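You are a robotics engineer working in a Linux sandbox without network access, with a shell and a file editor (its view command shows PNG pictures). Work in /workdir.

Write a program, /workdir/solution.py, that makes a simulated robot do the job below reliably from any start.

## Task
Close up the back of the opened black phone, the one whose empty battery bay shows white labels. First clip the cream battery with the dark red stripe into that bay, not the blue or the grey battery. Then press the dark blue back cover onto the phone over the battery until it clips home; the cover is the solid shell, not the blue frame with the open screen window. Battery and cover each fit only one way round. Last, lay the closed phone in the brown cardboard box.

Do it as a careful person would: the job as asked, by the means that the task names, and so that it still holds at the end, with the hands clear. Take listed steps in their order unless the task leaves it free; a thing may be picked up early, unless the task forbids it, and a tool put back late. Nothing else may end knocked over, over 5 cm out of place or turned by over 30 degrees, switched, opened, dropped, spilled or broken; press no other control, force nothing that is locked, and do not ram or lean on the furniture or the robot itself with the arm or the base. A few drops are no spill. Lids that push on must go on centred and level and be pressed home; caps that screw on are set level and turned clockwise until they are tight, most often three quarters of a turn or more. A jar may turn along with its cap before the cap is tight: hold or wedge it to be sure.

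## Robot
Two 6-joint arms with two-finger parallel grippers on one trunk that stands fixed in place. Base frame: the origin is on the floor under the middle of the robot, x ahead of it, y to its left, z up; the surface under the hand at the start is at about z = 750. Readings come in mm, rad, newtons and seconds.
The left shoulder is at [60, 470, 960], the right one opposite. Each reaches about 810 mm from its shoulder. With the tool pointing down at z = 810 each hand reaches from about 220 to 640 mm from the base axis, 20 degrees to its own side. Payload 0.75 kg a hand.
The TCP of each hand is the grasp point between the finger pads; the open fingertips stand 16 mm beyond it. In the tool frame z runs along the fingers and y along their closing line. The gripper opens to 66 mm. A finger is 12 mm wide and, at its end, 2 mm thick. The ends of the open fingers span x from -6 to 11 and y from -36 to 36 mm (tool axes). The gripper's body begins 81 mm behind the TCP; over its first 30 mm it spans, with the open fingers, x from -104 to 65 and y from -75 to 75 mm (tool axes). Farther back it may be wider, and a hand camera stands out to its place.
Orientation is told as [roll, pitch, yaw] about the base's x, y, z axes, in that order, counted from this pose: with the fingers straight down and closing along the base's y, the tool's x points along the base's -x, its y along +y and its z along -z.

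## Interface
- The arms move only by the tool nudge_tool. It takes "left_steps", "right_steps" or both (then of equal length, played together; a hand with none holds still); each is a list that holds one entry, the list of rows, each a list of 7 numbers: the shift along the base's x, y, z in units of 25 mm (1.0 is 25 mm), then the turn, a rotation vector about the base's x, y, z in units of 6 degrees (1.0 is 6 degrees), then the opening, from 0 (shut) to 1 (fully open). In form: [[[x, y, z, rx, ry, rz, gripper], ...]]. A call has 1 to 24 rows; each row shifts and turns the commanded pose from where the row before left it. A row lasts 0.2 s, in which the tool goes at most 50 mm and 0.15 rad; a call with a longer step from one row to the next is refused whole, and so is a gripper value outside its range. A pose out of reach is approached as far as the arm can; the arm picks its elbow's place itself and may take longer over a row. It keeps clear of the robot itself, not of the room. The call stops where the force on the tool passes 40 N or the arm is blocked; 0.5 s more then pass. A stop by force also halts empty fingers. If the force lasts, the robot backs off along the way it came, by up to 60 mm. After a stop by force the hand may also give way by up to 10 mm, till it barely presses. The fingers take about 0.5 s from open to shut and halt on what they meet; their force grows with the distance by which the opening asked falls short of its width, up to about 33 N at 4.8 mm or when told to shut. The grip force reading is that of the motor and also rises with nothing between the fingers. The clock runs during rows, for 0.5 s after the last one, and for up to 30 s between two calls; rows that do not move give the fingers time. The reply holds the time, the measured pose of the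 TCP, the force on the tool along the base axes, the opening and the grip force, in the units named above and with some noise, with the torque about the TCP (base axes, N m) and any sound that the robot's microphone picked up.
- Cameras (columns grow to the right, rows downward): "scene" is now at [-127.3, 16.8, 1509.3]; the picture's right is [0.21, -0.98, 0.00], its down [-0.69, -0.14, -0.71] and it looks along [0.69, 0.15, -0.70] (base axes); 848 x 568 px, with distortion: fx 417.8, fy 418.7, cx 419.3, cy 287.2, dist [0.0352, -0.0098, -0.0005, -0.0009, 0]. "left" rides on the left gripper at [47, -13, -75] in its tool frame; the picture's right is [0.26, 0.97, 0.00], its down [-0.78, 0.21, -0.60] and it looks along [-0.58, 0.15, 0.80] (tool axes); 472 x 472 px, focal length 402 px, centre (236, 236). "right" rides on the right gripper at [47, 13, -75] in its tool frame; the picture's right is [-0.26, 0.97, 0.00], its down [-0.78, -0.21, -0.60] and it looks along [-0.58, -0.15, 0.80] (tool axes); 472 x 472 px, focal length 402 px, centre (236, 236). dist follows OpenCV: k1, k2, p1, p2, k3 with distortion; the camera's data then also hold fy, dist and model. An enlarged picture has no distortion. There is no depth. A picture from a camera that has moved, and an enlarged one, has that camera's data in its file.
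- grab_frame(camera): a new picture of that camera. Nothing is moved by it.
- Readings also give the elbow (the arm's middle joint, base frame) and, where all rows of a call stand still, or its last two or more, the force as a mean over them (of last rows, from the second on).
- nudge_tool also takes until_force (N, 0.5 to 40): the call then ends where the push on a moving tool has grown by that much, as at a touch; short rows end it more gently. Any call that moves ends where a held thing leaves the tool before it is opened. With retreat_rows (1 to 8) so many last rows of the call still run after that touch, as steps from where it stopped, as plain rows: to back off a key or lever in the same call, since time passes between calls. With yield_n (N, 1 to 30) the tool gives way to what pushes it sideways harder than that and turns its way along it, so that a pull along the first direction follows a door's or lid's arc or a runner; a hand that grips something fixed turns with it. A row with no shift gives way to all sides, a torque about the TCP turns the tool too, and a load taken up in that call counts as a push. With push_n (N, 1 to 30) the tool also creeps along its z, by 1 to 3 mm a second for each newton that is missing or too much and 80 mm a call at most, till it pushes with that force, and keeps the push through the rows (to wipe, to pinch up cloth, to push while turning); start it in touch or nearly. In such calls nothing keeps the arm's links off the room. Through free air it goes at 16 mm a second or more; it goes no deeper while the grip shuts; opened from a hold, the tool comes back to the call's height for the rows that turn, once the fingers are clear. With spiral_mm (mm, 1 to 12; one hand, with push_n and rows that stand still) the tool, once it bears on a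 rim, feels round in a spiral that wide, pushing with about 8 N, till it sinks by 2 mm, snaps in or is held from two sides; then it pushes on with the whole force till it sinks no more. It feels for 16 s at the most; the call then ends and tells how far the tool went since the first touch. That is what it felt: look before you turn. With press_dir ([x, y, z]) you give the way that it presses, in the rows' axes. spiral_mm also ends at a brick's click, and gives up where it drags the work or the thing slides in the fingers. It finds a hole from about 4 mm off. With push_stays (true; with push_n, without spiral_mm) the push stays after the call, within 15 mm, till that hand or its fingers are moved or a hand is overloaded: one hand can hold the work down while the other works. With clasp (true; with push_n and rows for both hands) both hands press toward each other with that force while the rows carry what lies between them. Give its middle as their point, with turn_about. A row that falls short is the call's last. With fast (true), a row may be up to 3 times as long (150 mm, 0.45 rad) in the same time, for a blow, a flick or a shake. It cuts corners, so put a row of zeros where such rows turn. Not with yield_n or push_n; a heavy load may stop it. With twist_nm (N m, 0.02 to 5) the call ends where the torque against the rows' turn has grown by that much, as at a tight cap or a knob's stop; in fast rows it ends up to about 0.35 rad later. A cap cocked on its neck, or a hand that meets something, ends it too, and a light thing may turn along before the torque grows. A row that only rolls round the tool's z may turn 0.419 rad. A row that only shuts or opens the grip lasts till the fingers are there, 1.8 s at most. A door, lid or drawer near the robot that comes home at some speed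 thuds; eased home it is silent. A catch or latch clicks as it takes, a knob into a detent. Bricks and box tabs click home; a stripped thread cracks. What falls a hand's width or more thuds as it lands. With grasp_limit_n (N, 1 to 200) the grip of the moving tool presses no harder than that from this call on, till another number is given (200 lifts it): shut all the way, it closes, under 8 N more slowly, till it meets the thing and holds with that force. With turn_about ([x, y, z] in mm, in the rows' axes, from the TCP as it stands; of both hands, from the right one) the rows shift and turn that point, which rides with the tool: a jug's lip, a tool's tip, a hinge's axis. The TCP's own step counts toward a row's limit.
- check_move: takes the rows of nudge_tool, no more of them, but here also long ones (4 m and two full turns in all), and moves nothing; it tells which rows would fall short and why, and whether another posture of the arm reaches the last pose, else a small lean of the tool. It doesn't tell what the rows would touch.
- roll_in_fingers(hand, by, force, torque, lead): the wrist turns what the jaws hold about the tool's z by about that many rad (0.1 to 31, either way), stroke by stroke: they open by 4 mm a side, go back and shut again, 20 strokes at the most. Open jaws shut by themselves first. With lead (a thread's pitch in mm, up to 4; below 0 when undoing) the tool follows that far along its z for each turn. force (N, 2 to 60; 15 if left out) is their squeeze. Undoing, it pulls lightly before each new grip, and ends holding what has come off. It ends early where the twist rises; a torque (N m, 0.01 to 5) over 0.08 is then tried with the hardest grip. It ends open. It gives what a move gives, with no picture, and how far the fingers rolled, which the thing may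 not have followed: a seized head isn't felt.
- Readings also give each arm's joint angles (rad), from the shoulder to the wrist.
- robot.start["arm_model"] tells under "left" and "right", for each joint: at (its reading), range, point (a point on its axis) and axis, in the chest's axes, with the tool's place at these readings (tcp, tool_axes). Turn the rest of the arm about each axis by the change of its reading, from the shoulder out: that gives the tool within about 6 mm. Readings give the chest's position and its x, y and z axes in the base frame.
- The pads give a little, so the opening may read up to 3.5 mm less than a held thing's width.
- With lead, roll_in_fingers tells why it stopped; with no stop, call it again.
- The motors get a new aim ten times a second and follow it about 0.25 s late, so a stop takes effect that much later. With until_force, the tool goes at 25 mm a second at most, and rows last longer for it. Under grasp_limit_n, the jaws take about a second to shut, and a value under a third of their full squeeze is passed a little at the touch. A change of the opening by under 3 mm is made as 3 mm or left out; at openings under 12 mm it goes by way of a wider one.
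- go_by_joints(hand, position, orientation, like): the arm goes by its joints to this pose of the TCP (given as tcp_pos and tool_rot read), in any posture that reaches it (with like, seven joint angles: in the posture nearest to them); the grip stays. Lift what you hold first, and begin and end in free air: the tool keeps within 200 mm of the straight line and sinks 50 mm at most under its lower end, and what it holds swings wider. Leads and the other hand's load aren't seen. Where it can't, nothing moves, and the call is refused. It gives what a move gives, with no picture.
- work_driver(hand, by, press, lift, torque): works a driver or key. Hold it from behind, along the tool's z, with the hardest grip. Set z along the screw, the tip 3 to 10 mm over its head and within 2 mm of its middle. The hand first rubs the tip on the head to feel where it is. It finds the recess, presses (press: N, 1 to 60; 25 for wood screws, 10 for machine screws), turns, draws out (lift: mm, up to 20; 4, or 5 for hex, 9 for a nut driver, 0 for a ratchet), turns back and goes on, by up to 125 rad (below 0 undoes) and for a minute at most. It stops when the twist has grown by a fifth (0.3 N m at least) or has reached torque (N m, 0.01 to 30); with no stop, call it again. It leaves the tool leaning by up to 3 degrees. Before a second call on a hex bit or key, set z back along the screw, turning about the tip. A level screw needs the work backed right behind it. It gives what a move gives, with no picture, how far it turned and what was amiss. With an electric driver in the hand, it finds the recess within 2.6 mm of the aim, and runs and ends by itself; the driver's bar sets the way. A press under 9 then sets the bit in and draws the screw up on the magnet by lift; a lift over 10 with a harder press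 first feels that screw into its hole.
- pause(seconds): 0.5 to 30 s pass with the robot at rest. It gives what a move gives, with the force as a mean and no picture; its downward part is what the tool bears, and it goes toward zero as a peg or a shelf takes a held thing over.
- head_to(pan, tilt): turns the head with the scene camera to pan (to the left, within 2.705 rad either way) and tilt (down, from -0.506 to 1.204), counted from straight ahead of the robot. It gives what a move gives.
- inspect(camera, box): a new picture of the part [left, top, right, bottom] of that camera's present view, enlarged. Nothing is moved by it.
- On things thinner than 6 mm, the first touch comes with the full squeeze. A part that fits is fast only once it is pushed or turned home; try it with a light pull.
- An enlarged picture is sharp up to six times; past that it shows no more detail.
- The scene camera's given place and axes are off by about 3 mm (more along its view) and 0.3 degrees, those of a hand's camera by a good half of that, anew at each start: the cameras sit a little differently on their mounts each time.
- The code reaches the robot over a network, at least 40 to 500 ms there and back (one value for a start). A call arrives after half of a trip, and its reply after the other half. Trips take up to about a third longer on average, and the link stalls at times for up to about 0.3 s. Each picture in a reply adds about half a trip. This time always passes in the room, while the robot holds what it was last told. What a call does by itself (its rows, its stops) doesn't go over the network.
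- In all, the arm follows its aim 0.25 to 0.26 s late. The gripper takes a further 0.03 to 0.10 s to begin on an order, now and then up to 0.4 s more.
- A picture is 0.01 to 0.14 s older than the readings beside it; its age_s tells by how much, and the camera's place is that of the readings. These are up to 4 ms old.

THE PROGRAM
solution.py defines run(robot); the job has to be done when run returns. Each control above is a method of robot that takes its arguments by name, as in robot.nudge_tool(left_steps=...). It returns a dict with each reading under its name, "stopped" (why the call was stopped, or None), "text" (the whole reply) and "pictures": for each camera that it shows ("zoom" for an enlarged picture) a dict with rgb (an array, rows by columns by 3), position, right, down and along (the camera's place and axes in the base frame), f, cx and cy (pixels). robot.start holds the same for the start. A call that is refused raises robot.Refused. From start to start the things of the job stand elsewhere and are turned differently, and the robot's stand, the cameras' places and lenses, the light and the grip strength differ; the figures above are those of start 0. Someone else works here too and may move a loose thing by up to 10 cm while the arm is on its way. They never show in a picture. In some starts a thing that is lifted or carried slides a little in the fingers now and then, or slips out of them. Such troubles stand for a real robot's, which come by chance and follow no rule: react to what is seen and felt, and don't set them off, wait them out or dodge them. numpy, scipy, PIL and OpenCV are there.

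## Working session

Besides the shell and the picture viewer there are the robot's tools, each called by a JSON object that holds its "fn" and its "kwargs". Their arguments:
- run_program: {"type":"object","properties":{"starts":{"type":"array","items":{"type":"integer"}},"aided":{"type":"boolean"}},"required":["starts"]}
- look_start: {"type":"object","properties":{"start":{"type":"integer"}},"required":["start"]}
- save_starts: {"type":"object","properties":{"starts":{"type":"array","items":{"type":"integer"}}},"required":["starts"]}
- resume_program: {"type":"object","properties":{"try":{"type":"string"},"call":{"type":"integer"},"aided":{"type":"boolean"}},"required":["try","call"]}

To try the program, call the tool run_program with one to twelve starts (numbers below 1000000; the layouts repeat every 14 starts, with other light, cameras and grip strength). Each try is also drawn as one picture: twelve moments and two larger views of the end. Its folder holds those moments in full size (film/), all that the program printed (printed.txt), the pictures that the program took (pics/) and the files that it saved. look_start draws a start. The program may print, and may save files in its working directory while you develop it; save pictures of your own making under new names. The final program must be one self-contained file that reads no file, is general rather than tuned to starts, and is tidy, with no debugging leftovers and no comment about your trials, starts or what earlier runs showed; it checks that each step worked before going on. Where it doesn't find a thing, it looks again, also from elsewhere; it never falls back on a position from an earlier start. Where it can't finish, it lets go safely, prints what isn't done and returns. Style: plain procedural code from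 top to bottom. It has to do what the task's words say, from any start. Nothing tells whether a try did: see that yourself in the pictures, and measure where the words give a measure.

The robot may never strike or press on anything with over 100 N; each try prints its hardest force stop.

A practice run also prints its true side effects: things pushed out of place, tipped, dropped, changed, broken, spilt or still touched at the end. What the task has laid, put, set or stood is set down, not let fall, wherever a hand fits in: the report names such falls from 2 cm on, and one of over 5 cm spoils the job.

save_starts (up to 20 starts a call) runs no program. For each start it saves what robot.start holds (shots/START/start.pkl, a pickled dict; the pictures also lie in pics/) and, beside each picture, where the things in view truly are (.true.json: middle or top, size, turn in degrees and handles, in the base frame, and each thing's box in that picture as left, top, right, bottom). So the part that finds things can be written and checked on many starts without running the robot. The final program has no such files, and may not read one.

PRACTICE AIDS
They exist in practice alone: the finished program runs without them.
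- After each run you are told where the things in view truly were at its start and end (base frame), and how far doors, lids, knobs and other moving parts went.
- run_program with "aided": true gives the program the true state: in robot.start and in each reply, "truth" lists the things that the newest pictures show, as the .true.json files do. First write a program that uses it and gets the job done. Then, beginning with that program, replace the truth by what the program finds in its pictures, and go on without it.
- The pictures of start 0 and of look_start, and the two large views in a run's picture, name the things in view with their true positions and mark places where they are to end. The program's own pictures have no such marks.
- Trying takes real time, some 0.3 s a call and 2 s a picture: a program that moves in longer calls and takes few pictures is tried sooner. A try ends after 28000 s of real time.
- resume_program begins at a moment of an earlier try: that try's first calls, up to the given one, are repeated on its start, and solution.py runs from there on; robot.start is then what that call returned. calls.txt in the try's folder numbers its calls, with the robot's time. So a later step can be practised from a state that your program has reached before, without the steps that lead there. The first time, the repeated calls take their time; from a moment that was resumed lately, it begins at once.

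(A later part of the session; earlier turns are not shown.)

```bash
cd /workdir && cat src/e_handling.py
```

```text
# ---------------------------------------------------------------- handling

def grip_at(x, depth, turned=False, lean=0.0):
    """The tool's pose in a thing's frame, with the fingertips astride it at x and depth mm under its top."""
    return shift(x, 0, -depth) @ turn(z=180 * turned) @ turn(y=lean) @ shift(3.2, 0, 16.4) @ DOWN


def outward(hand, pose):
    way = pose[:2, 3] - [60, 470 * SIDE[hand]]
    return way / norm(way)


def before(hand, goal, height):
    """A pose on the slanting way down to goal, along which no joint has to turn back."""
    x, y = outward(hand, goal)
    return shift(*height * np.array([-0.35 * x - 0.2 * y * SIDE[hand], -0.35 * y + 0.2 * x * SIDE[hand]])) @ goal @ shift(z=-height)


def set_opening(hand, opening):
    arms[hand]["opening"] = min(opening, FULL_OPEN)
    play(hand, still_rows(hand, 2))


def rise(hand, height, pace=10.0):
    """Lift the hand, drawing it in a little where the arm would become too straight."""
    tool = tool_pose(hand)
    for back in np.linspace(0, 0.5 * height, 6):
        goal = shift(*-back * outward(hand, tool), height) @ tool
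        angles = joints_for(hand, goal)
        if angles is not None and angles[2] > 0.72:
            break
    move(hand, goal, pace)


def park(hand):
    """Take the empty hand up and out of the head camera's view."""
    rest = shift(250, SIDE[hand] * 330, 960) @ DOWN
    if norm(tool_pose(hand)[:3, 3] - rest[:3, 3]) > 40:
        if tool_pose(hand)[2, 3] < BENCH + 90:
            rise(hand, BENCH + 110 - tool_pose(hand)[2, 3], 20)
        move(hand, rest, 35)


def hover(hand, tool, opening=FULL_OPEN):
    """Bring the open hand to a pose over the bench, with the other one out of the way."""
    park(other(hand))
    set_opening(hand, opening)
    if tool_pose(hand)[2, 3] < BENCH + 70:
        rise(hand, BENCH + 85 - tool_pose(hand)[2, 3], 20)
    move(hand, tool, 30)


def lookouts(name):
    """Views in which to seek a thing, each with its area: with the head first, then with each hand from above."""
    for area in ([FAR_AREA, NEAR_AREA] if name == "box" else [NEAR_AREA, FAR_AREA]) + SIDE_AREAS:
        for hand in HANDS:
            park(hand)
        yield area_view(area), area
    for hand, (x, yaw, lean) in itertools.product(HANDS, ((180, 0, 0), (320, 0, 0), (520, 180, 32))):
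        tool = shift(x, SIDE[hand] * 90, 950) @ turn(z=yaw - lean * SIDE[hand]) @ turn(y=lean) @ DOWN
        if joints_for(hand, tool) is not None:
            hover(hand, tool)
            yield hand_view(hand), (np.array([x + 80.0, SIDE[hand] * 90]), np.array([130.0, 130.0]))


def examine(name, model, pose):
    """Look from close by at a part that lies awkwardly, and at the phone beside it; gives its pose, or None."""
    length, _, height = size_of(name)
    middle, options = apply(pose, [0, 0, -height / 2]), []
    for hand, yaw in itertools.product(HANDS, range(0, 360, 30)):
        tool = before(hand, shift(*middle) @ turn(z=yaw) @ grip_at(-15 - length / 4, 0), 65)
        angles, ray = joints_for(hand, tool), middle - (tool @ arms[hand]["mount"])[:3, 3]
        if angles is not None and angles[2] > 0.75:
            squarely = abs(ray @ pose[:3, 2]) / norm(ray)
            options.append((0.1 * abs(angles[5]) + 0.2 * (hand != PARTS[name]["hand"]) + overhang(tool) / 100 - squarely, hand, tool))
    if not options:
        return None
    _, hand, tool = min(options, key=lambda option: option[0])
    hover(hand, tool)
    view = hand_view(hand)
    pose, shares = locate(view, model, pose, FAR_OFF, 25)
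    note(view, model, pose, shares, tag=true_pose(name))
    if merit_of(shares) < 0.65 or not has_colours(view, model, pose):
        return None
    if model != name:
        flipped = pose @ shift(z=-height) @ turn(x=180)
        front, back = (pose, flipped) if apply(inv(pose), view["pose"][:3, 3])[2] > 0 else (flipped, pose)
        pose = front if has_colours(view, name, front) else back
    if "phone" in world["bodies"]:
        note_phone(view, name, pose)
    return pose


def at_phone(name, pose, margin):
    return "phone" in world["bodies"] and clearance(apply(pose, outline(name)), [column("phone")]) < margin


def find(name):
    """Seek a thing, starting with both hands out of the way."""
    for view, area in lookouts(name):
        near = np.all(abs(area[0] - NEAR_AREA[0]) < NEAR_AREA[1])
        for model in (name, "tumbled battery") if name == "battery" and near else (name,):
            pose = spot(hide_box(view, name), model, area)
            if pose is not None and 40 < tilt_of(pose) < 140:
                ray = pose[:3, 3] - view["pose"][:3, 3]
                pose = shift(*ray * (BENCH - lowest(name, pose)) / ray[2]) @ pose
            if pose is not None and name in PARTS and (tilt_of(pose) > 5 or at_phone(name, pose, 10)):
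                pose = examine(name, model, pose)
            if pose is not None:
                remember(name, pose)
                return pose
    raise Trouble(f"the {name} is nowhere to be seen")


def width_in(name, grip):
    return abs(grip[:3, 1]) @ size_of(name)


def finger_room(hand, tool, opening, bodies):
    """How far the gripper keeps from these bodies on its slanting way down to tool."""
    return clearance(np.vstack([apply(before(hand, tool, height), gripper_points(opening)) for height in (3, 12, 24, 40)]), bodies)


def grip_room(hand, name, pose, grip):
    """The room that the fingers have for this grip; 0 if the thing lies too steeply or the arm does not reach."""
    stops = [joints_for(hand, before(hand, pose @ grip, height)) for height in (0, 45)]
    room = finger_room(hand, pose @ grip, min(width_in(name, grip) + 15, FULL_OPEN), bodies_round(name, pose))
    return room * (room > 2 and all(stop is not None for stop in stops) and abs(pose[2, 1]) < 0.28 and pose[2, 2] > 0.85)


def choose_grip(name, pose, goal, depth, hands, turns, spread=(0, -0.12, 0.12, -0.24, 0.24, -0.34, 0.34)):
    """The hand and grip that bring a thing from pose to goal with the fingers clear, or None; the first hand is preferred."""
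    options = []
    for hand, turned, x in itertools.product(hands, turns, size_of(name)[0] * np.array(spread)):
        grip = grip_at(x, depth, turned)
        room, last = grip_room(hand, name, pose, grip), joints_for(hand, shift(z=5) @ goal @ grip)
        if room and last is not None:
            first = joints_for(hand, pose @ grip)
            cost = 4 * hands.index(hand) + 2 * abs(last[5] - first[5]) + 0.15 * abs(x) + 2 * max(0, 10 - room)
            options.append((cost + 40 * max(0, 0.8 - first[2]) + 0.15 * overhang(pose @ grip), hand, grip))
    return min(options, key=lambda option: option[0])[1:] if options else None


def sight(hand, name, pose, tool, opening=FULL_OPEN):
    """Bring the open hand to the pose tool and find there a thing that lies about at pose."""
    hover(hand, tool, opening)
    seen, view = look(hand, name, pose, span=25)
    if norm(seen[:3, 3] - pose[:3, 3]) > 24 or norm(rotvec(seen @ inv(pose))) > 0.3:
        raise Trouble(f"the {name} has been moved")
    if name.endswith("phone") and tilt_of(pose) < 3 and tilt_of(seen) < 8:
        return learn_skew(hand, view, seen, level(pose))
    return seen


def pick_up(hand, name, pose, grip, tolerance):
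    """Take a thing that lies about at pose; tolerance is how far the fingers may be off the grip (tool axes)."""
    width = width_in(name, grip)
    pose = sight(hand, name, pose, before(hand, pose @ grip, 55) @ shift(x=max(0, size_of(name)[0] / 2 - 35)), width + 15)
    for _ in range(6):
        for height in (22, 9, 0):
            move(hand, before(hand, pose @ grip, height), 5)
            pose, view = look(hand, name, pose)
        miss = (inv(pose @ grip) @ view["tool"])[:3, 3]
        log("miss", miss)
        if np.all(abs(miss) < tolerance):
            break
        move(hand, before(hand, pose @ grip, 35), 10)
    else:
        raise Trouble(f"the fingers do not come to the right place at the {name}")
    arms[hand].update(load=name, held=inv(grip @ shift(miss[0], 0, miss[2])), width=width)
    forget(name)
    set_opening(hand, 0)
    if abs(reading(hand, "opening") + 1 - width) > 3.5:
        set_opening(hand, width + 15)
        arms[hand]["load"] = None
        raise Trouble(f"the fingers missed the {name}")
    rise(hand, 16, 6)
    return in_hand(hand)


def holds(hand):
    return arms[hand]["load"] is not None and reading(hand, "opening") > arms[hand]["width"] - 5


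def in_hand(hand):
    """Measure anew how the load sits in the fingers: its pose in the tool's frame."""
    arm = arms[hand]
    if not holds(hand):
        raise Trouble(f"the {arm['load']} has slipped out of the fingers")
    pose, view = look(hand, arm["load"], tool_pose(hand) @ arm["held"], BY_SIDES if abs(arm["held"][1, 1]) > 0.7 else BY_ENDS)
    arm["held"] = inv(view["tool"]) @ pose
    return arm["held"]


def carry(hand, goal):
    """Bring the tool with its load to goal, no higher than it takes to clear what stands in the way."""
    arm = arms[hand]
    way = [joints_now(hand)] + way_to(hand, goal, 16)
    points = np.vstack([apply(arm["held"], outline(arm["load"])), gripper_points(reading(hand, "opening"))])
    heights = np.arange(0, 130, 4)
    needs = []
    for angles in way:
        pose = forward(hand, angles)[0]
        lifted = apply(placed(pose[:3, 3], arm["skew"] @ pose), points) + heights[:, None, None] * [0, 0, 1]
        blocked = (clearance(lifted, bodies_but()) < 11) | (lifted[..., 2].min(axis=1) < BENCH + 11)
        needs.append(heights[blocked].max(initial=-4) + 4)
    steps = np.arange(len(way))
    lifts = (needs - 12 * np.maximum(abs(steps[:, None] - steps) - 1, 0)).max(axis=1)
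    stops = [(way[0], lift) for lift in range(12, lifts[0], 12)] + list(zip(way, lifts))
    stops += [(way[-1], lift) for lift in range(0, lifts[-1], 12)[::-1]]
    follow(hand, [moved_to(hand, angles, forward(hand, angles)[0][:3, 3] + [0, 0, lift]) for angles, lift in stops])


def press(hand, most):
    """Bear down until something snaps or the hand stands with a push of most newtons, then ease off."""
    snaps = world["snaps"]
    for _ in range(25):
        height = tool_pose(hand)[2, 3]
        push = bear_down(hand, 3.0)
        log("press", reading(hand, "contact_force"), tool_pose(hand)[:3, 3])
        standing = height - tool_pose(hand)[2, 3] < 1.0
        if (push >= most and standing) or norm(reading(hand, "contact_force")) > 32 or world["snaps"] > snaps:
            break
    ease_off(hand)


def let_go(hand, wider=12.0):
    set_opening(hand, reading(hand, "opening") + wider)
    arms[hand]["load"] = None
    rise(hand, 24, 8)


def set_down(hand, place):
    """Lay the load down at place, with the fingers pointing straight down."""
    arm = arms[hand]
    tool = place @ inv(arm["held"])
    tool = placed(tool[:3, 3], turn(z=np.degrees(np.arctan2(-tool[0, 1], tool[1, 1]))) @ DOWN)
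    tool = shift(z=BENCH - lowest(arm["load"], tool @ arm["held"])) @ tool
    carry(hand, before(hand, tool, 18))
    move(hand, before(hand, tool, 3), 5)
    press(hand, 8)
    let_go(hand)


def shove(hand, start, stride):
    """Lower the nearly shut fingers to the pose start and push along stride."""
    set_opening(hand, 14)
    for height in (25, 0):
        move(hand, before(hand, start, height), 8)
    move(hand, shift(*stride) @ start, 3)
    rise(hand, 25, 8)


def push_clear(name, pose):
    """Push a thing that gives the fingers no hold out into the open, along or across its length."""
    others, points = bodies_round(name, pose), apply(pose, outline(name))
    middle, axis = points.mean(axis=0), pose[:3, np.argmin(abs(pose[2, :2]))]
    options = []
    for hand, quarter, yaw, lean, distance in itertools.product(HANDS, QUARTERS, QUARTERS, (0, 25), (45, 80)):
        frame = shift(*middle) @ turn(z=np.degrees(np.arctan2(axis[1], axis[0])) + quarter)
        stride = distance * frame[:3, 0]
        start = frame @ shift(apply(inv(frame), points)[:, 0].min() - 15) @ turn(y=lean) @ turn(z=yaw) @ grip_at(0, -1 - lean / 8)
        lookout = frame @ turn(z=yaw) @ grip_at(-25, -70)
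        stops = [joints_for(hand, stop) for stop in (start, shift(*stride) @ start, lookout)]
        if all(stop is not None and stop[2] > 0.75 for stop in stops):
            hand_room = min(finger_room(hand, shift(*part * stride) @ start, 14, others) for part in (0, 0.5, 1))
            rooms = [clearance(points + part * stride, others) for part in (0, 0.2, 0.5, 1)]
            astray = np.maximum(0, abs(middle[:2] + stride[:2] - [300, 0]) - [40, 200]).sum()
            cost = (astray - min(rooms[3], 30) + 8 * max(0, min(rooms[0], 8) - min(rooms[1:]))
                    + 6 * max(0, 8 - hand_room) + 0.1 * distance + 0.3 * lean + 0.1 * overhang(start) + abs(stops[0][5]))
            options.append((cost, hand, start, stride, lookout))
    if not options:
        raise Trouble(f"no hand reaches the {name}")
    cost, hand, start, stride, lookout = min(options, key=lambda option: option[0])
    log("push clear", name, hand, round(cost), stride, start[:3, 3])
    seen = sight(hand, name, pose, lookout)
    shove(hand, shift(*(seen - pose)[:3, 3]) @ start, stride)


def edge_grips(name, pose):
    """Grips for a part that lies any way up, the handiest first: (hand, grip, quarter, lean).

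    quarter turns the part's frame so that its upper edge lies at +x; lean is that of the tool in the turned frame.
    """
    options = []
    for hand, quarter, turned, outer in itertools.product(HANDS, QUARTERS, (False, True), (1, 0.5, 0, -0.5)):
        frame = pose @ turn(z=quarter)
        length, width, height = abs(turn(z=quarter)[:3, :3]) @ size_of(name)
        slope = (np.degrees(np.arctan2(frame[2, 0], frame[2, 2])) + 90) % 360 - 90
        if width > 56 or abs(frame[2, 1]) > 0.45 or not -10 < slope < 190 or (slope > 35 and outer < 1):
            continue
        back = 20 * np.clip((slope - 100) // 25, 0, 2)
        depth = (1 + 3 * outer) * frame[2, 0] ** 2 + (0.3 if height < 6 else 1.5) - back / 20
        grip = (turn(z=quarter) @ shift(outer * (length / 2 - 6), 0, -height / 2) @ turn(y=slope - back)
                @ grip_at(0, depth, turned))
        stops = [joints_for(hand, before(hand, pose @ grip, up)) for up in (0, 55)]
        room = finger_room(hand, pose @ grip, min(width + 15, FULL_OPEN), bodies_round(name, pose) + [TRUNK])
        if room > 2 and all(stop is not None and stop[2] > 0.75 for stop in stops):
            cost = 2 * max(0, 10 - room) + 30 * abs(frame[2, 1]) + abs(stops[0][5]) + 0.3 * overhang(pose @ grip) + 2 * abs(outer)
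            options.append((cost, hand, grip, quarter, slope - back))
    return [option[1:] for option in sorted(options, key=lambda option: option[0])]


def swing_down(name, hand, grip, quarter, lean, place):
    """The tool's poses that stand a part on its far edge and lower it toward lying face up at place, as far as they can."""
    length, _, height = abs(turn(z=quarter)[:3, :3]) @ size_of(name)
    hinge, first = place @ turn(z=quarter) @ shift(-length / 2, 0, -height), np.clip(lean - 35, 0, 78)
    held = shift(length / 2, 0, height) @ turn(z=-quarter) @ grip
    start = hinge @ turn(y=-first) @ held
    arc = [apply(hinge @ turn(y=-slope) @ held, [3.2, 0, 13]) for slope in np.linspace(first, min(first, 15), 8)]
    tools, gripper = [], gripper_points(FULL_OPEN)
    for pinch in arc:
        points = apply(shift(*pinch - arc[0]) @ start, gripper)
        if clearance(points, bodies_but(name) + [TRUNK]) < 8 or points[gripper[:, 2] < -60, 2].min() < BENCH + 12:
            break
        tools.append(shift(*pinch - arc[0]) @ start)
    stops = [joints_for(hand, tool) for tool in tools + [shift(z=40) @ start]]
    return tools if all(stop is not None and stop[2] > 0.75 for stop in stops) and not overhang(start) else []
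```

```bash
cd /workdir && cat src/f_job.py src/g_run.py src/z_run.py; cat mains/common.py mains/slips.py mains/full.py mains/res.py
```

```text
# ---------------------------------------------------------------- the job

WORK_PLACE = shift(297, -10, BENCH) @ turn(z=-90)
BOX_DEPTH = 6.5
# fits: 1 goes into the phone, -1 goes over it. tilt: roll and pitch while a corner is tucked in, with dip to go.
PARTS = {
    "battery": {"phone": "phone", "home": BATTERY_HOME, "fits": 1, "hand": "right", "turned": True,
                "depth": 2.8, "tolerance": (3, 2.5, 0.9), "tilt": (10, 11), "dip": 2.0,
                "stops": ((-14, -8, 30), (-9, -5.5, 18), (-6, -4, 10)),
                "strokes": ((-3, -3, 0), (-3, 1.5, 0), (1.5, 1.5, 0)),
                "aside": shift(275, -165, BENCH) @ turn(z=-60)},
    "cover": {"phone": "loaded phone", "home": COVER_HOME, "fits": -1, "hand": "left", "turned": False,
              "depth": 5.0, "tolerance": (4, 3, 1.3), "tilt": (8, 3.2), "dip": 0.8,
              "stops": ((-100, -18, 32), (-40, -13, 19), (-9, -7, 11)),
              "strokes": ((-4.5, -4, 0), (4, -4, 0), (4.5, 3, 0), (7.5, 3.5, 0)),
              "aside": shift(270, 170, BENCH) @ turn(z=-75)},
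}


def room_at(name, place):
    """How much room a thing and the open fingers round it would have at place."""
    points = np.vstack([outline(name), apply(grip_at(0, 6), gripper_points(FULL_OPEN))])
    return clearance(apply(place, points), bodies_but(name.split()[-1]))


def free_place(name):
    """A place on the bench with room round it, near the one that suits the thing best."""
    part = PARTS.get(name.split()[-1])
    best = shift(z=size_of(name)[2]) @ (part["aside"] if part else WORK_PLACE)
    xs, ys = (range(-10, 31, 5), range(-50, 91, 5)) if part else (range(-5, 16, 5), range(-25, 36, 5))
    places = [shift(x, y) @ best for x in xs for y in ys]
    return max(places, key=lambda place: min(room_at(name, place), 25) - 0.2 * norm(place[:3, 3] - best[:3, 3]))


def turn_face_up(name, pose):
    """Take a part that leans, stands or lies upside down, and lay it face up in a free place; failing that, push it."""
    rest = free_place(name)
    places = [shift(x) @ rest @ turn(z=yaw) for yaw in (0, -30, 30, -75, 75, 105, -105, 150, -150, 180) for x in (0, 25)]
    swings = [(hand, grip, swing_down(name, hand, grip, quarter, lean, place))
              for hand, grip, quarter, lean in edge_grips(name, pose)[:4] for place in places if room_at(name, place) > 5]
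    hand, grip, tools = max(swings, key=lambda swing: min(len(swing[2]), 5), default=(None, None, []))
    if not tools:
        return push_clear(model_for(name, pose), pose)
    log("swing", hand, desc(grip), desc(tools[0] @ inv(grip)), len(tools))
    pick_up(hand, model_for(name, pose), pose, grip, (3.5, 3, 1.3))
    carry(hand, shift(z=14) @ tools[0])
    for tool in tools:
        move(hand, tool, 4)
    let_go(hand)


def put_in_free_place(name, pose):
    """Move a thing to, or at least toward, where both the hands and the head camera get at it well."""
    place = free_place(name)
    part = PARTS.get(name, {"depth": 6, "hand": "right", "tolerance": (5, 3, 2)})
    choice = choose_grip(name, pose, place, part["depth"], (part["hand"], other(part["hand"])), (False, True))
    if not choice:
        return (turn_face_up if name in PARTS else push_clear)(name, pose)
    hand, grip = choice
    log("lay out", name, hand, place[:3, 3], grip[:3, 3])
    pick_up(hand, name, pose, grip, part["tolerance"])
    set_down(hand, place)
    remember(name, place)


def tuck_poses(hand, name, phone):
    """Poses of a leaning part in the phone's frame: on its way down, with one corner dipped in, and drawn to both walls.

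    The strokes lead away from the shoulder, as the way down does.
    """
    part = PARTS[name]
    ways = np.where(outward(hand, phone) @ phone[:2, :2] < 0, -1, 1)
    sides = ways * part["fits"]
    corner = size_of(name) * [*sides / 2, -1]
    tilt = turn(y=sides[0] * part["tilt"][1]) @ turn(x=-sides[1] * part["tilt"][0])
    return [part["home"] @ shift(*corner + [x * ways[0], y * ways[1], z + part["dip"]]) @ tilt @ shift(*-corner)
            for x, y, z in part["stops"] + part["strokes"]]


def rehearse(hand, name, phone, poses, grip):
    """Go the way down to the phone with the empty hand; gives the phone's pose as seen from each stop."""
    model = PARTS[name]["phone"]
    phone = sight(hand, model, phone, before(hand, phone @ poses[0] @ grip, 15), size_of(model)[1] + 15)
    sightings = []
    for pose in poses[:3]:
        move(hand, phone @ pose @ grip, 5)
        phone, _ = look(hand, model, phone, STEADY if sightings else NEAR_BY)
        sightings.append(phone)
    remember("phone", phone)
    return sightings


def tuck_in(hand, name, poses, sightings):
    """Put the held part in its place on the phone and let go."""
    arm, model = arms[hand], PARTS[name]["phone"]
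    carry(hand, sightings[0] @ poses[0] @ inv(arm["held"]))
    in_hand(hand)
    seen, _ = look(hand, model, sightings[0], ON_BENCH, 25, (name, arm["held"]))
    log("moved", desc(inv(sightings[0]) @ seen))
    moved = seen @ inv(sightings[0]) if norm(seen[:2, 3] - sightings[0][:2, 3]) > 2 else np.eye(4)
    for pose, sighting in zip(poses[1:3], sightings[1:]):
        move(hand, moved @ sighting @ pose @ inv(arm["held"]), 5)
        in_hand(hand)
        seen, _ = look(hand, "plain phone", moved @ sighting, KNOWN, held=(name, arm["held"]), least=0)
        moved = seen @ inv(sighting)
        log("moved", desc(inv(sighting) @ seen))
    phone = moved @ sightings[-1]
    remember("phone", phone)
    ways, ahead = np.sign(poses[-1] - poses[3])[:2, 3], np.zeros(2)
    for pose in poses[3:]:
        move(hand, phone @ shift(*ahead) @ pose @ inv(arm["held"]), 3)
        ahead = ways * np.maximum(0, ways * (inv(phone) @ tool_pose(hand) @ arm["held"] - pose)[:2, 3])
        log(off_plan(hand, name, phone, pose))
    let_go(hand)


def get_ready(name):
    """Shift the phone and a part until the part can be fitted from where both lie.

    Gives the part's pose, and the grip to take it with, or None if it lies in its place on the phone already.
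    """
    part = PARTS[name]
    for _ in range(6):
        pose = find(name)
        if at_phone(name, pose, 1):
            if np.all(abs(gap_between(world["bodies"]["phone"][0] @ part["home"], pose)) < [12, 12, 15, 0.25, 0.25, 0.15]):
                return pose, None
        elif tilt_of(pose) < 8:
            phone = find(part["phone"])
            if not (at_phone(name, pose, 1) or at_work_place(phone)):
                put_in_free_place(part["phone"], phone)
                continue
            choice = choose_grip(name, pose, phone @ part["home"], part["depth"], [part["hand"]], [part["turned"]], (0, -0.12, 0.12))
            if choice and not at_phone(name, pose, 1):
                return pose, choice[1]
        put_in_free_place(name, pose)
    raise Trouble(f"the {name} and the phone still lie awkwardly")


def at_work_place(phone):
    offset = gap_between(phone, WORK_PLACE)
    return -16 < offset[0] < 25 and -35 < offset[1] < 45 and norm(offset[3:]) < 0.2 and room_at("phone", phone) > 4


def seat_battery(guess):
    """Look at the battery on the phone; gives its pose, and whether it lies in the bay."""
    hand = PARTS["battery"]["hand"]
    move(hand, before(hand, level(guess) @ grip_at(0, 0, turned=True), 30), 12)
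    battery, view = look(hand, "battery", guess, span=14)
    note_phone(view, "battery", battery)
    seat = inv(world["bodies"]["phone"][0] @ BATTERY_HOME) @ battery
    log("SEAT battery", desc(seat), truth("battery"))
    return battery, norm(seat[:2, 3]) < 2.2 and abs(seat[2, 3]) < 5 and tilt_of(seat) < 12


def seat_cover(cover):
    """Look at the cover on the phone, and push it toward an edge that rides on the phone until it drops over.

    Gives its pose, and whether it lies level.
    """
    hand, phone = PARTS["cover"]["hand"], world["bodies"]["phone"][0]
    for pushes in range(4):
        set_opening(hand, FULL_OPEN)
        move(hand, before(hand, level(cover) @ grip_at(-30, 0), 45), 12)
        cover, _ = look(hand, "cover", cover, span=14)
        seat = inv(phone @ COVER_HOME) @ cover
        rises = seat[2, :2] * size_of("cover")[:2] + [1.3, 0]   # until it is pressed, the windows' end stands higher
        log("SEAT cover", desc(seat), rises, truth("cover"))
        if abs(rises).max() < 3.2 or tilt_of(seat) > 12 or pushes == 3:
            break
        uphill = np.sign(rises) * (abs(rises) == abs(rises).max())
        start = level(cover) @ shift(*-uphill * (size_of("cover")[:2] / 2 + [10, 14])) @ grip_at(0, 8)
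        shove(hand, start, 12 * level(cover)[:3, :2] @ uphill)
    remember("phone", placed(cover[:3, 3] - COVER_HOME[:3, 3], phone))
    return cover, abs(rises).max() < 4.5


def press_home(name, pose):
    """Press on a part that lies in its place on the phone until it is heard to clip in."""
    hand = PARTS[name]["hand"]
    set_opening(hand, 14)
    for x in size_of(name)[0] * np.array([0, 0.28, -0.2]):
        grip = grip_at(x, 0, PARTS[name]["turned"])
        move(hand, before(hand, pose @ grip, 18), 10)
        move(hand, before(hand, pose @ grip, 2), 5)
        press(hand, 26)
        rise(hand, 20, 8)
        if world["snaps"]:
            break
    set_opening(hand, FULL_OPEN)


def fit_part(name, seat):
    """Lay a part on the phone unless it lies there already, and clip it in; if it lies wrongly, take it off again."""
    part = PARTS[name]
    hand = part["hand"]
    pose, grip = get_ready(name)
    if grip is None:
        hover(hand, before(hand, level(pose) @ grip_at(0, 0, part["turned"]), 50))
    else:
        poses = tuck_poses(hand, name, world["bodies"]["phone"][0])
        sightings = rehearse(hand, name, world["bodies"]["phone"][0], poses, grip)
        pick_up(hand, name, pose, grip, part["tolerance"])
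        tuck_in(hand, name, poses, sightings)
        pose = world["bodies"]["phone"][0] @ part["home"]
    keep(name + "_tucked")
    pose, seated = seat(pose)
    if seated and not world["snaps"]:
        press_home(name, level(pose))
        pose, seated = seat(pose)
    if not (seated and world["snaps"]):
        put_in_free_place(name, pose)
        raise Trouble(f"the {name} did not clip in")
    forget(name)


def plan_laying(box):
    """The hand, the tool's last pose in the box and the grip's offset that lay the phone there with room all round.

    The tool leans outward to reach that far, and its long block points back over the near wall.
    """
    walls = [body for name, body in world["bodies"].items() if name.startswith("box")]
    grid = np.array(list(itertools.product(range(-32, 33, 8), range(-32, 33, 8), (0, 8, 15))))
    spots = apply(box, grid + [0, 0, -46])
    options = []
    for hand, lean, swing in itertools.product(HANDS, range(10, 44, 3), range(-39, 66, 8)):
        back = -outward(hand, box)
        place = placed([0, 0, 0], box) @ turn(z=np.degrees(np.arctan2(back[1], back[0])) + SIDE[hand] * swing - yaw_of(box))
        tool = place @ grip_at(0, BOX_DEPTH, lean=lean)
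        wrists = spots + tool[:3, 3] - 200 * (inv(arms[hand]["skew"]) @ tool)[:3, 2]
        stretch = norm(wrists[:, :2] - [60, 470 * SIDE[hand]], axis=1)
        reached = np.flatnonzero(stretch < 578)
        points = apply(tool, gripper_points(58))
        hand_room = clearance(points[points[:, 2] < 70] + spots[reached, None], walls)
        for offset in (0, 15, 30):
            phone_room = clearance(apply(place @ shift(-offset), outline("closed phone")) + spots[reached, None], walls)
            costs = (0.6 * lean + 0.15 * offset + grid[reached, 2] + 22 * (swing < 9) + 6 * (hand == "right")
                     + np.maximum(0, stretch[reached] - 548) ** 2 / 60
                     + 2.5 * np.maximum(0, 24 - phone_room) + 2.5 * np.maximum(0, 17 - hand_room))
            options += [(cost, hand, shift(*spots[index]) @ tool, offset)
                        for cost, index, clear in zip(costs, reached, (phone_room > 11) & (hand_room > 4)) if clear]
    for _, hand, tool, offset in sorted(options, key=lambda option: option[0]):
        if all(joints_for(hand, over(hand, tool, up)) is not None for up in range(-8, 110, 13)):
            return hand, tool, offset
    raise Trouble("no hand reaches into the box")


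def over(hand, tool, height):
    """A pose above tool that needs no straighter an arm."""
    return shift(*-outward(hand, tool) * max(height, 0) ** 2 / 800, height) @ tool


def lies_in(box, phone):
    pose = inv(box) @ phone
    return np.all(abs(pose[:2, 3]) < size_of("box")[:2] / 2 - 20) and pose[2, 3] < -25 and tilt_of(pose) < 10


def box_phone():
    """Lay the closed phone in the box: its low end meets the floor first, then it turns level between the fingertips."""
    box = find("box")
    phone = find("closed phone")
    if lies_in(box, phone):
        return
    hand, tool, offset = plan_laying(box)
    log("laying", hand, desc(inv(box) @ tool @ inv(grip_at(0, BOX_DEPTH))), offset, joints_for(hand, tool).round(3).tolist())
    grips = [grip_at(offset, BOX_DEPTH), grip_at(-offset, BOX_DEPTH, turned=True)]
    grips = [grip for grip in grips if grip_room(hand, "closed phone", phone, grip)]
    if not grips:
        put_in_free_place("closed phone", phone)
        raise Trouble(f"the closed phone lay awkwardly for the {hand} hand")
    grip = min(grips, key=lambda entry: abs(joints_for(hand, phone @ entry)[5] - joints_for(hand, tool)[5]))
    held = pick_up(hand, "closed phone", phone, grip, (5, 3, 1.6))
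    hang = (60 - offset) * np.sin(np.radians(tilt_of(inv(box) @ tool @ held)))
    carry(hand, shift(*-15 * outward(hand, tool)) @ over(hand, tool, 68 + hang))
    in_hand(hand)
    view = area_view(FAR_AREA)
    hide_arm(view, hand)
    seen, shares = fit(view, "box", box, [10, 10, 1, 0.5, 0.5, 10], (8, 5, 3, 2))
    note(view, "box", seen, shares)
    if merit_of(shares) < 0.6 or norm((inv(box) @ seen)[:2, 3]) > 7 or abs(yaw_of(inv(box) @ seen)) > 5:
        raise Trouble("the box is no longer where it was")
    move(hand, over(hand, tool, 68 + hang), 10)
    follow(hand, [reach(hand, over(hand, tool, hang + height)) for height in range(60, 10, -8)])
    for height in np.arange(hang + 4, -9, -7):
        move(hand, over(hand, tool, height), 4)
        slope = tilt_of(inv(box) @ tool_pose(hand) @ in_hand(hand))
        log("down", round(height), "slope", round(slope, 1), reading(hand, "contact_force"), tool_pose(hand)[:3, 3] - tool[:3, 3], joints_now(hand)[1:3].round(3).tolist())
        if slope < 7:
            break
    pose = tool_pose(hand) @ arms[hand]["held"]
    let_go(hand, 7.5)
    pose, _ = look(hand, "closed phone", pose)
    log("lies", desc(inv(box) @ pose))
    move(hand, over(hand, tool, 90), 12)
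    if not lies_in(box, pose):
        raise Trouble("the phone does not lie flat in the box")


# ---------------------------------------------------------------- the run

def look_round():
    """Turn the head to the bench, check both hand cameras, and note what stands where."""
    for hand in HANDS:
        set_opening(hand, FULL_OPEN)
        park(hand)
    call("head_to", pan=0.0, tilt=1.0)
    picture = call("grab_frame", camera="scene")["pictures"]["scene"]
    world["head"] = view_of(picture, camera_pose(picture))
    for hand in HANDS:
        if not calibrate(hand):
            move(hand, shift(260, SIDE[hand] * 90, 900) @ DOWN, 35)
            calibrate(hand)
            park(hand)
    for name in PARTS:
        remember_stand(name, find(name))
    find("box")


def clear_hands():
    """Lay down whatever is still held, and take both hands away."""
    for hand in HANDS:
        if holds(hand):
            set_down(hand, free_place(arms[hand]["load"]))
        arms[hand]["load"] = None
        park(hand)


STEPS = [("find the things", look_round),
         ("clip the battery into the phone", lambda: fit_part("battery", seat_battery)),
         ("press the back cover home", lambda: fit_part("cover", seat_cover)),
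         ("lay the phone in the box", box_phone)]
ATTEMPTS = 15


def achieve(text, step):
    """Do a step, and after any trouble do it anew from where things now lie; tells whether it was done."""
    for attempt in range(ATTEMPTS):
        try:
            if attempt:
                keep("trouble", step=text)
                clear_hands()
            step()
            return True
        except (Trouble, world["robot"].Refused, np.linalg.LinAlgError, cv2.error) as trouble:
            print(f"Trouble while trying to {text}: {trouble}")
            log(truth())
    return False


def begin(robot):
    world.update(robot=robot, readings=robot.start, bodies={})
    for hand in HANDS:
        mount = inv(read_pose(hand)) @ camera_pose(robot.start["pictures"][hand])
        arms[hand].update({"skew": np.eye(4), "lead": np.zeros(6), "opening": FULL_OPEN, "load": None,
                           "given mount": mount, "mount": mount})


def run(robot):
    begin(robot)
    undone = [text for text, _ in STEPS]
    for text, step in STEPS:
        world["snaps"] = 0
        if not achieve(text, step):
            break
        undone.remove(text)
    if not achieve("take the hands away", clear_hands):
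        undone.append("take the hands away")
    print("Not done: " + ", ".join(undone) if undone else "Done.")

import sys,pickle,os
def desc(p): return f"{p[:3,3].round(1)} rpy {Rotation.from_matrix(p[:3,:3]).as_euler('xyz',degrees=True).round(1)}"
def sh(s): return ' '.join(f'{k}:{v:.2f}' for k,v in sorted(s.items()))
def extra(r):
    return [l for l in r['text'].split('\n') if not l.startswith(('left_','right_','time','chest','head pan')) and 'joints allow' not in l]
NCALL=[0]; TRUE={}; TN={'opened keypad phone':'phone','phone back cover':'cover','cream phone battery':'battery'}
def truth(name=None):
    if name is None:
        if TRUE: call('grab_frame',camera='scene')
        return 'TRUTH '+' '.join(f"{k}{[int(v) for v in t['centre']]} yaw {int(t['yaw']-90)} tilt {t.get('tilt')}" for k,t in TRUE.items())
    if name not in TRUE or 'phone' not in TRUE: return ''
    P,Q=(shift(*TRUE[k]['centre'])@turn(z=TRUE[k]['yaw']-90) for k in ('phone',name)); d=inv(P@PARTS[name]['home'])@Q
    return f"true {d[:3,3].round(0)} yaw {yaw_of(d):.0f} tilt {TRUE[name].get('tilt')}"
def true_pose(name):
    t=TRUE.get({'closed phone':'cover'}.get(name,name.split()[-1]))
    return f"TRUE {[int(v) for v in t['centre'][:2]]} top {t['foot_top_z'][1]:.0f} yaw {t['yaw']-90:.0f} tilt {t.get('tilt')}" if t else ''
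def off_plan(hand,name,phone,pose):
    return 'off plan '+desc(inv(phone@pose)@tool_pose(hand)@arms[hand]['held'])+str(reading(hand,'contact_force'))
_call=call
def call(name,**a):
    r=_call(name,**a); NCALL[0]+=1
    if name=='nudge_tool':
        h='left' if 'left_steps' in a else 'right'
        open('trace.txt','a').write(f"{NCALL[0]} {h[0]} n{len(a[h+'_steps'][0])} q{np.round(r[h+'_joint angles'],3)[[0,1,3,5]].tolist()} p{np.round(r[h+'_tcp_pos']).astype(int).tolist()} F{np.round(r[h+'_contact_force']).astype(int).tolist()} o{r[h+'_opening']} {'STOP' if r['stopped'] else ''}\n")
    for t in r.get('truth') or []:
        if t['name'] in TN: TRUE[TN[t['name']]]=t
    if name in('nudge_tool','pause') and (extra(r) or r['stopped']): print('   #',NCALL[0],r['time'],r['stopped'],extra(r))
    return r
SHOT=[0]
def shot(view,items,tag=''):
    im=(255*(view['rgb'][...,::-1]/255.)**.75).astype(np.uint8).copy()
    for name,pose in items:
        m=MODELS[name]; s=showing(view,m,pose)
        for a in project(view,apply(pose,m['points'][s])):
            if 0<a[0]<im.shape[1] and 0<a[1]<im.shape[0] and not view['hidden'][int(a[1]),int(a[0])]: cv2.circle(im,(int(a[0]*4-2),int(a[1]*4-2)),3,(0,255,0),-1,cv2.LINE_AA,2)
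    cv2.putText(im,f'{SHOT[0]} {tag}',(5,20),0,.6,(0,0,255),2); cv2.imwrite(f'v{SHOT[0]:03d}.jpg',im); SHOT[0]+=1
def keep(tag,**kw):
    pickle.dump((arms,{k:v for k,v in world.items() if k not in('robot','readings')},world['robot'].start.get('arm_model'),kw),open(f'state_{tag}_{NCALL[0]}.pkl','wb')); print('KEPT',tag,'call',NCALL[0])
def restore(robot,tag):
    import glob; a,w,m,kw=pickle.load(open(glob.glob(f'/workdir/runs/{tag[0]}/state_*_{tag[1]}.pkl')[0],'rb')); NCALL[0]=tag[1]
    for h in HANDS: arms[h].update(a[h])
    world.update(w); world.update(robot=robot,readings=robot.start)
    if 'left_tcp_pos' not in robot.start: call('pause',seconds=.5)
    return kw
def note(view,name,pose,shares,args=None,tag=""):
    pickle.dump((dict(view,rgb=view['rgb'].astype(np.uint8)),name,pose,args),open(f'w{SHOT[0]:03d}.pkl','wb'))
    print(f'  [{SHOT[0]}] #{NCALL[0]}',name,desc(pose),sh(shares),tag); shot(view,[(name,pose)],name)
def log(*a): print('  ',*a)
def work(robot,first=0):
    ok=True
    for index,(text,step) in list(enumerate(STEPS))[first:]:
        log("STEP",text); world["snaps"]=0
        ok=achieve(text,step)
        if not ok: print("Not done:",text); break
        keep(f"step{index}")
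    if achieve("take the hands away",clear_hands) and ok: print("Done.")
def run(robot):
    sys.stdout=open('out.txt','w',buffering=1); np.set_printoptions(suppress=True,linewidth=250,precision=1)
    try: test(robot)
    except SystemExit as e: print('EXIT',e)
    except Exception:
        import traceback; print('CRASH',traceback.format_exc()[-900:])
_play=play
DROPS={}
def play(hand,rows):
    load=arms[hand].get('load')
    if load in DROPS and DROPS[load] and arms[hand]['opening']==0 and np.any(np.array(rows)[:,:6]):
        goal=world['bodies']['phone'][0][:3,3] if load!='closed phone' and 'phone' in world['bodies'] else world['bodies']['box end 1'][0][:3,3]/2+world['bodies']['box end -1'][0][:3,3]/2
        if load=='battery': goal=apply(world['bodies']['phone'][0],[22,0,0])
        p=tool_pose(hand)[:3,3]+25*np.cumsum(np.array(rows)[:,:3],axis=0)
        d=norm((p-goal)[:,:2],axis=1); want=DROPS[load][0]
        hit=np.flatnonzero(d<want) if want>0 else np.flatnonzero(norm((p-p[0])[:,:2],axis=1)>-want)
        if len(hit):
            DROPS[load].pop(0); k=hit[0]+1
            _play(hand,rows[:k]+still_rows(hand,1)); arms[hand]['opening']=min(66,float(reading(hand,'opening'))+8); _play(hand,still_rows(hand,2))
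            arms[hand]['load']=None
            raise Trouble('FORCED the held thing left the tool')
    _play(hand,rows)
def test(robot):
    begin(robot); rng=np.random.default_rng(int(robot.start['left_tcp_pos'][0]*10))
    DROPS.update(battery=[rng.choice([rng.uniform(18,55),-rng.uniform(14,35)])],cover=[rng.choice([rng.uniform(20,110),rng.uniform(20,110),-rng.uniform(25,60)])])
    log(DROPS); work(robot)
def test(robot):
    begin(robot); work(robot)
def test(robot):
    restore(robot,STATE)
    for h in HANDS: arms[h].setdefault('width',34); arms[h]['lead']=SAGGED.copy() if arms[h]['load'] else arms[h]['lead']
    clear_hands(); work(robot,FIRST)
```

```bash
cd /workdir && ls runs | tail -6; d=runs/045_start29; ls $d | head -20; ls $d | wc -l; grep -n "" $d/out.txt | sed -n 1,400p | awk '{print substr($0,1,190)}' | sed -n 30,110p
```

```text
044_start35
044_start36
045_start29
045_start33
045_start35
045_start41
calls.txt
film
film.png
out.txt
pics
printed.txt
solution.py
state_step0_11.pkl
state_trouble_181.pkl
state_trouble_278.pkl
state_trouble_375.pkl
state_trouble_472.pkl
state_trouble_569.pkl
state_trouble_84.pkl
trace.txt
v000.jpg
v001.jpg
v002.jpg
v003.jpg
v004.jpg
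435
30:   miss [-0.2 -2.9 -3.1]
31:  [20] #60 battery [400.8 -55.2 791.3] rpy [ 0.6 -1.9 -0.4] body:1.00 cap:1.00 stripe:1.00 
32:  [21] #62 battery [401.1 -55.2 791.5] rpy [ 0.3 -2.  -0.3] body:1.00 cap:1.00 stripe:1.00 
33:  [22] #64 battery [400.9 -55.4 791.4] rpy [-0.  -1.9 -0.3] body:1.00 cap:1.00 stripe:1.00 
34:   miss [-0.3 -0.1  1.2]
35:  [23] #67 battery [401.  -55.1 791.5] rpy [ 0.7 -1.9 -0.4] body:1.00 cap:1.00 stripe:1.00 
36:  [24] #69 battery [400.9 -55.4 791.5] rpy [ 0.3 -2.1 -0.4] body:1.00 cap:1.00 stripe:1.00 
37:  [25] #71 battery [400.8 -55.4 791.3] rpy [ 0.1 -2.1 -0.3] body:1.00 cap:1.00 stripe:1.00 
38:   miss [-2.1  0.8 -1. ]
39:  [26] #74 battery [400.9 -55.2 791.6] rpy [ 0.3 -2.3 -0.4] body:1.00 cap:1.00 stripe:1.00 
40:  [27] #76 battery [400.9 -55.4 791.5] rpy [ 0.3 -2.1 -0.3] body:1.00 cap:1.00 stripe:1.00 
41:  [28] #78 battery [400.7 -55.4 791.5] rpy [ 0.1 -2.1 -0.3] body:1.00 cap:1.00 stripe:1.00 
42:   miss [-1.5 -0.1 -0.5]
43:  [29] #81 battery [402.2 -52.6 808.6] rpy [0.4 1.8 0.1] body:1.00 cap:1.00 stripe:1.00 
44:Trouble while trying to clip the battery into the phone: FORCED the held thing left the tool
45:   TRUTH phone[295, 20, 756] yaw -91 tilt 1 battery[351, -23, 753] yaw -43 tilt 180 cover[400, 200, 781] yaw 0 tilt 0
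46:KEPT trouble call 84
47:  [30] #87 tumbled battery [356.7 -20.5 741.7] rpy [178.2  -1.4 -43.9] body:0.99 cap:0.42 
48:  [31] #87 tumbled battery [359.2 -22.2 740.6] rpy [-178.9   -1.7  137.2] body:0.97 cap:1.00 
49:  [32] #90 tumbled battery [354.1 -28.2 750.4] rpy [179.7   1.3 136.1] body:1.00 cap:1.00 TRUE [351, -23] top 755 yaw -43 tilt 180
50:  [33] #90 plain phone [297.5  15.8 762.3] rpy [  0.1  -0.  -91. ] body:1.00 
51:   push clear tumbled battery right 49 [-55.5 -57.6   0. ] [373.9  -2.9 772.8]
52:  [34] #94 tumbled battery [353.  -27.7 752.6] rpy [179.2   1.2 136.7] body:1.00 cap:0.70 
53:  [35] #103 tumbled battery [357.1 -20.5 741.2] rpy [178.2  -1.6 -44. ] body:0.99 cap:0.42 
54:  [36] #103 tumbled battery [359.7 -22.3 740. ] rpy [-179.    -1.8  137.2] body:0.97 cap:1.00 
55:  [37] #106 tumbled battery [353.5 -28.  750.5] rpy [179.8   1.1 136.1] body:0.98 cap:0.92 TRUE [351, -23] top 755 yaw -43 tilt 180
56:  [38] #106 plain phone [297.   15.9 762.3] rpy [  0.1   0.  -91.1] body:1.00 
57:   push clear tumbled battery right 49 [-55.5 -57.6   0. ] [373.3  -2.7 772.9]
58:  [39] #110 tumbled battery [352.8 -27.9 752.6] rpy [179.2   1.3 136.8] body:1.00 cap:0.70 
59:  [40] #119 tumbled battery [357.  -20.5 741.2] rpy [178.7  -1.4 -43.8] body:0.97 cap:0.42 
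60:  [41] #119 tumbled battery [359.9 -22.3 739.5] rpy [-179.5   -1.6  137.3] body:0.97 cap:1.00 
61:  [42] #122 tumbled battery [353.7 -28.1 750.3] rpy [179.6   1.1 136.2] body:0.98 cap:0.88 TRUE [351, -23] top 755 yaw -43 tilt 180
62:  [43] #122 plain phone [297.1  15.9 762.2] rpy [  0.    0.1 -91. ] body:1.00 
63:   push clear tumbled battery right 49 [-55.3 -57.8   0. ] [373.4  -2.7 772.7]
64:  [44] #126 tumbled battery [352.7 -28.1 752.4] rpy [179.2   1.2 136.7] body:1.00 cap:0.80 
65:  [45] #135 tumbled battery [357.  -20.5 741.3] rpy [178.   -1.5 -44. ] body:0.99 cap:0.42 
66:  [46] #135 tumbled battery [360.  -22.3 739.6] rpy [-178.9   -1.8  137.1] body:1.00 cap:1.00 
67:  [47] #138 tumbled battery [353.8 -28.2 750.5] rpy [179.7   1.  136.2] body:0.96 cap:0.88 TRUE [351, -23] top 755 yaw -43 tilt 180
68:  [48] #138 plain phone [297.3  15.8 762.2] rpy [  0.    0.1 -91.1] body:1.00 
69:   push clear tumbled battery right 49 [-55.3 -57.8   0. ] [373.5  -2.8 772.9]
70:  [49] #142 tumbled battery [353.1 -27.8 752.5] rpy [179.6   1.3 136.7] body:1.00 cap:0.67 
71:  [50] #151 tumbled battery [357.7 -20.5 740.2] rpy [178.4  -1.5 -44.1] body:0.97 cap:0.42 
72:  [51] #151 tumbled battery [360.  -22.3 739.4] rpy [-179.    -1.8  137.2] body:0.97 cap:1.00 
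73:  [52] #154 tumbled battery [354.  -28.2 750.4] rpy [179.8   1.2 136.2] body:1.00 cap:0.85 TRUE [351, -23] top 755 yaw -43 tilt 180
74:  [53] #154 plain phone [297.5  15.8 762.2] rpy [  0.    0.1 -91. ] body:1.00 
75:   push clear tumbled battery right 49 [-55.4 -57.7   0. ] [373.7  -2.8 772.8]
76:  [54] #158 tumbled battery [352.9 -28.  752.3] rpy [179.2   1.2 136.8] body:1.00 cap:0.90 
77:  [55] #167 tumbled battery [356.6 -20.5 741.8] rpy [178.   -1.4 -44.1] body:0.99 cap:0.42 
78:  [56] #167 tumbled battery [360.8 -22.3 738.3] rpy [-179.2   -1.4  136.9] body:0.97 cap:1.00 
79:  [57] #170 tumbled battery [353.7 -28.  750.9] rpy [-179.8    0.9  136.2] body:0.98 cap:0.92 TRUE [351, -23] top 755 yaw -43 tilt 180
80:  [58] #170 plain phone [297.5  15.9 762.2] rpy [  0.    0.1 -91. ] body:1.00 
81:   push clear tumbled battery right 49 [-55.4 -57.7   0. ] [373.5  -2.6 773.3]
82:  [59] #174 tumbled battery [352.9 -27.9 752.5] rpy [179.5   1.1 136.8] body:1.00 cap:0.87 
83:Trouble while trying to clip the battery into the phone: the battery and the phone still lie awkwardly
84:   TRUTH phone[295, 20, 756] yaw -91 tilt 1 battery[351, -23, 753] yaw -43 tilt 180 cover[400, 200, 781] yaw 0 tilt 0
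85:KEPT trouble call 181
86:  [60] #184 tumbled battery [357.3 -20.5 740.9] rpy [178.4  -1.6 -44. ] body:0.97 cap:0.42 
87:  [61] #184 tumbled battery [359.8 -22.2 739.7] rpy [-179.1   -1.6  137.2] body:0.97 cap:1.00 
88:  [62] #187 tumbled battery [353.7 -28.  750.6] rpy [179.7   1.1 136.2] body:1.00 cap:1.00 TRUE [351, -23] top 755 yaw -43 tilt 180
89:  [63] #187 plain phone [297.3  16.  762.2] rpy [  0.    0.1 -91. ] body:1.00 
90:   push clear tumbled battery right 49 [-55.4 -57.7   0. ] [373.5  -2.6 773. ]
91:  [64] #191 tumbled battery [352.8 -28.  752.7] rpy [179.4   1.1 136.7] body:1.00 cap:0.67 
92:  [65] #200 tumbled battery [356.6 -20.5 741.8] rpy [178.4  -1.5 -44. ] body:0.97 cap:0.42 
93:  [66] #200 tumbled battery [359.4 -22.2 740.4] rpy [-179.1   -1.6  137.1] body:0.97 cap:1.00 
94:  [67] #203 tumbled battery [353.8 -28.2 750.2] rpy [179.7   1.2 136.2] body:1.00 cap:0.85 TRUE [351, -23] top 755 yaw -43 tilt 180
95:  [68] #203 plain phone [297.2  15.8 762.1] rpy [  0.    0.2 -91. ] body:1.00 
96:   push clear tumbled battery right 49 [-55.3 -57.8   0. ] [373.5  -2.8 772.6]
97:  [69] #207 tumbled battery [352.9 -28.  752.4] rpy [179.2   1.3 136.8] body:1.00 cap:0.83 
98:  [70] #216 tumbled battery [356.9 -20.5 741.4] rpy [178.4  -1.5 -43.9] body:0.97 cap:0.42 
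99:  [71] #216 tumbled battery [359.9 -22.3 739.6] rpy [-179.2   -1.7  137.3] body:0.97 cap:1.00 
100:  [72] #219 tumbled battery [353.9 -28.4 750.5] rpy [179.2   0.8 136.3] body:0.94 cap:0.92 TRUE [351, -23] top 755 yaw -43 tilt 180
101:  [73] #219 plain phone [297.3  15.6 762.1] rpy [  0.    0.2 -91. ] body:1.00 
102:   push clear tumbled battery right 49 [-55.3 -57.8   0. ] [373.6  -3.  772.9]
103:  [74] #223 tumbled battery [352.9 -27.8 752.6] rpy [179.1   1.1 136.7] body:1.00 cap:0.77 
104:  [75] #232 tumbled battery [356.5 -20.5 741.9] rpy [178.2  -1.4 -44.1] body:0.97 cap:0.42 
105:  [76] #232 tumbled battery [360.  -22.3 739.5] rpy [-179.1   -1.7  137.1] body:0.97 cap:1.00 
106:  [77] #235 tumbled battery [353.8 -28.2 750.6] rpy [179.5   1.  136.3] body:0.96 cap:0.88 TRUE [351, -23] top 755 yaw -43 tilt 180
107:  [78] #235 plain phone [297.5  15.8 762.1] rpy [  0.    0.2 -91. ] body:1.00 
108:   push clear tumbled battery right 49 [-55.2 -57.9   0. ] [373.5  -2.8 773. ]
109:  [79] #239 tumbled battery [353.  -27.9 752.3] rpy [179.2   1.2 136.8] body:1.00 cap:0.80 
110:  [80] #248 tumbled battery [356.5 -20.5 742. ] rpy [178.5  -1.2 -43.9] body:0.97 cap:0.42 
```

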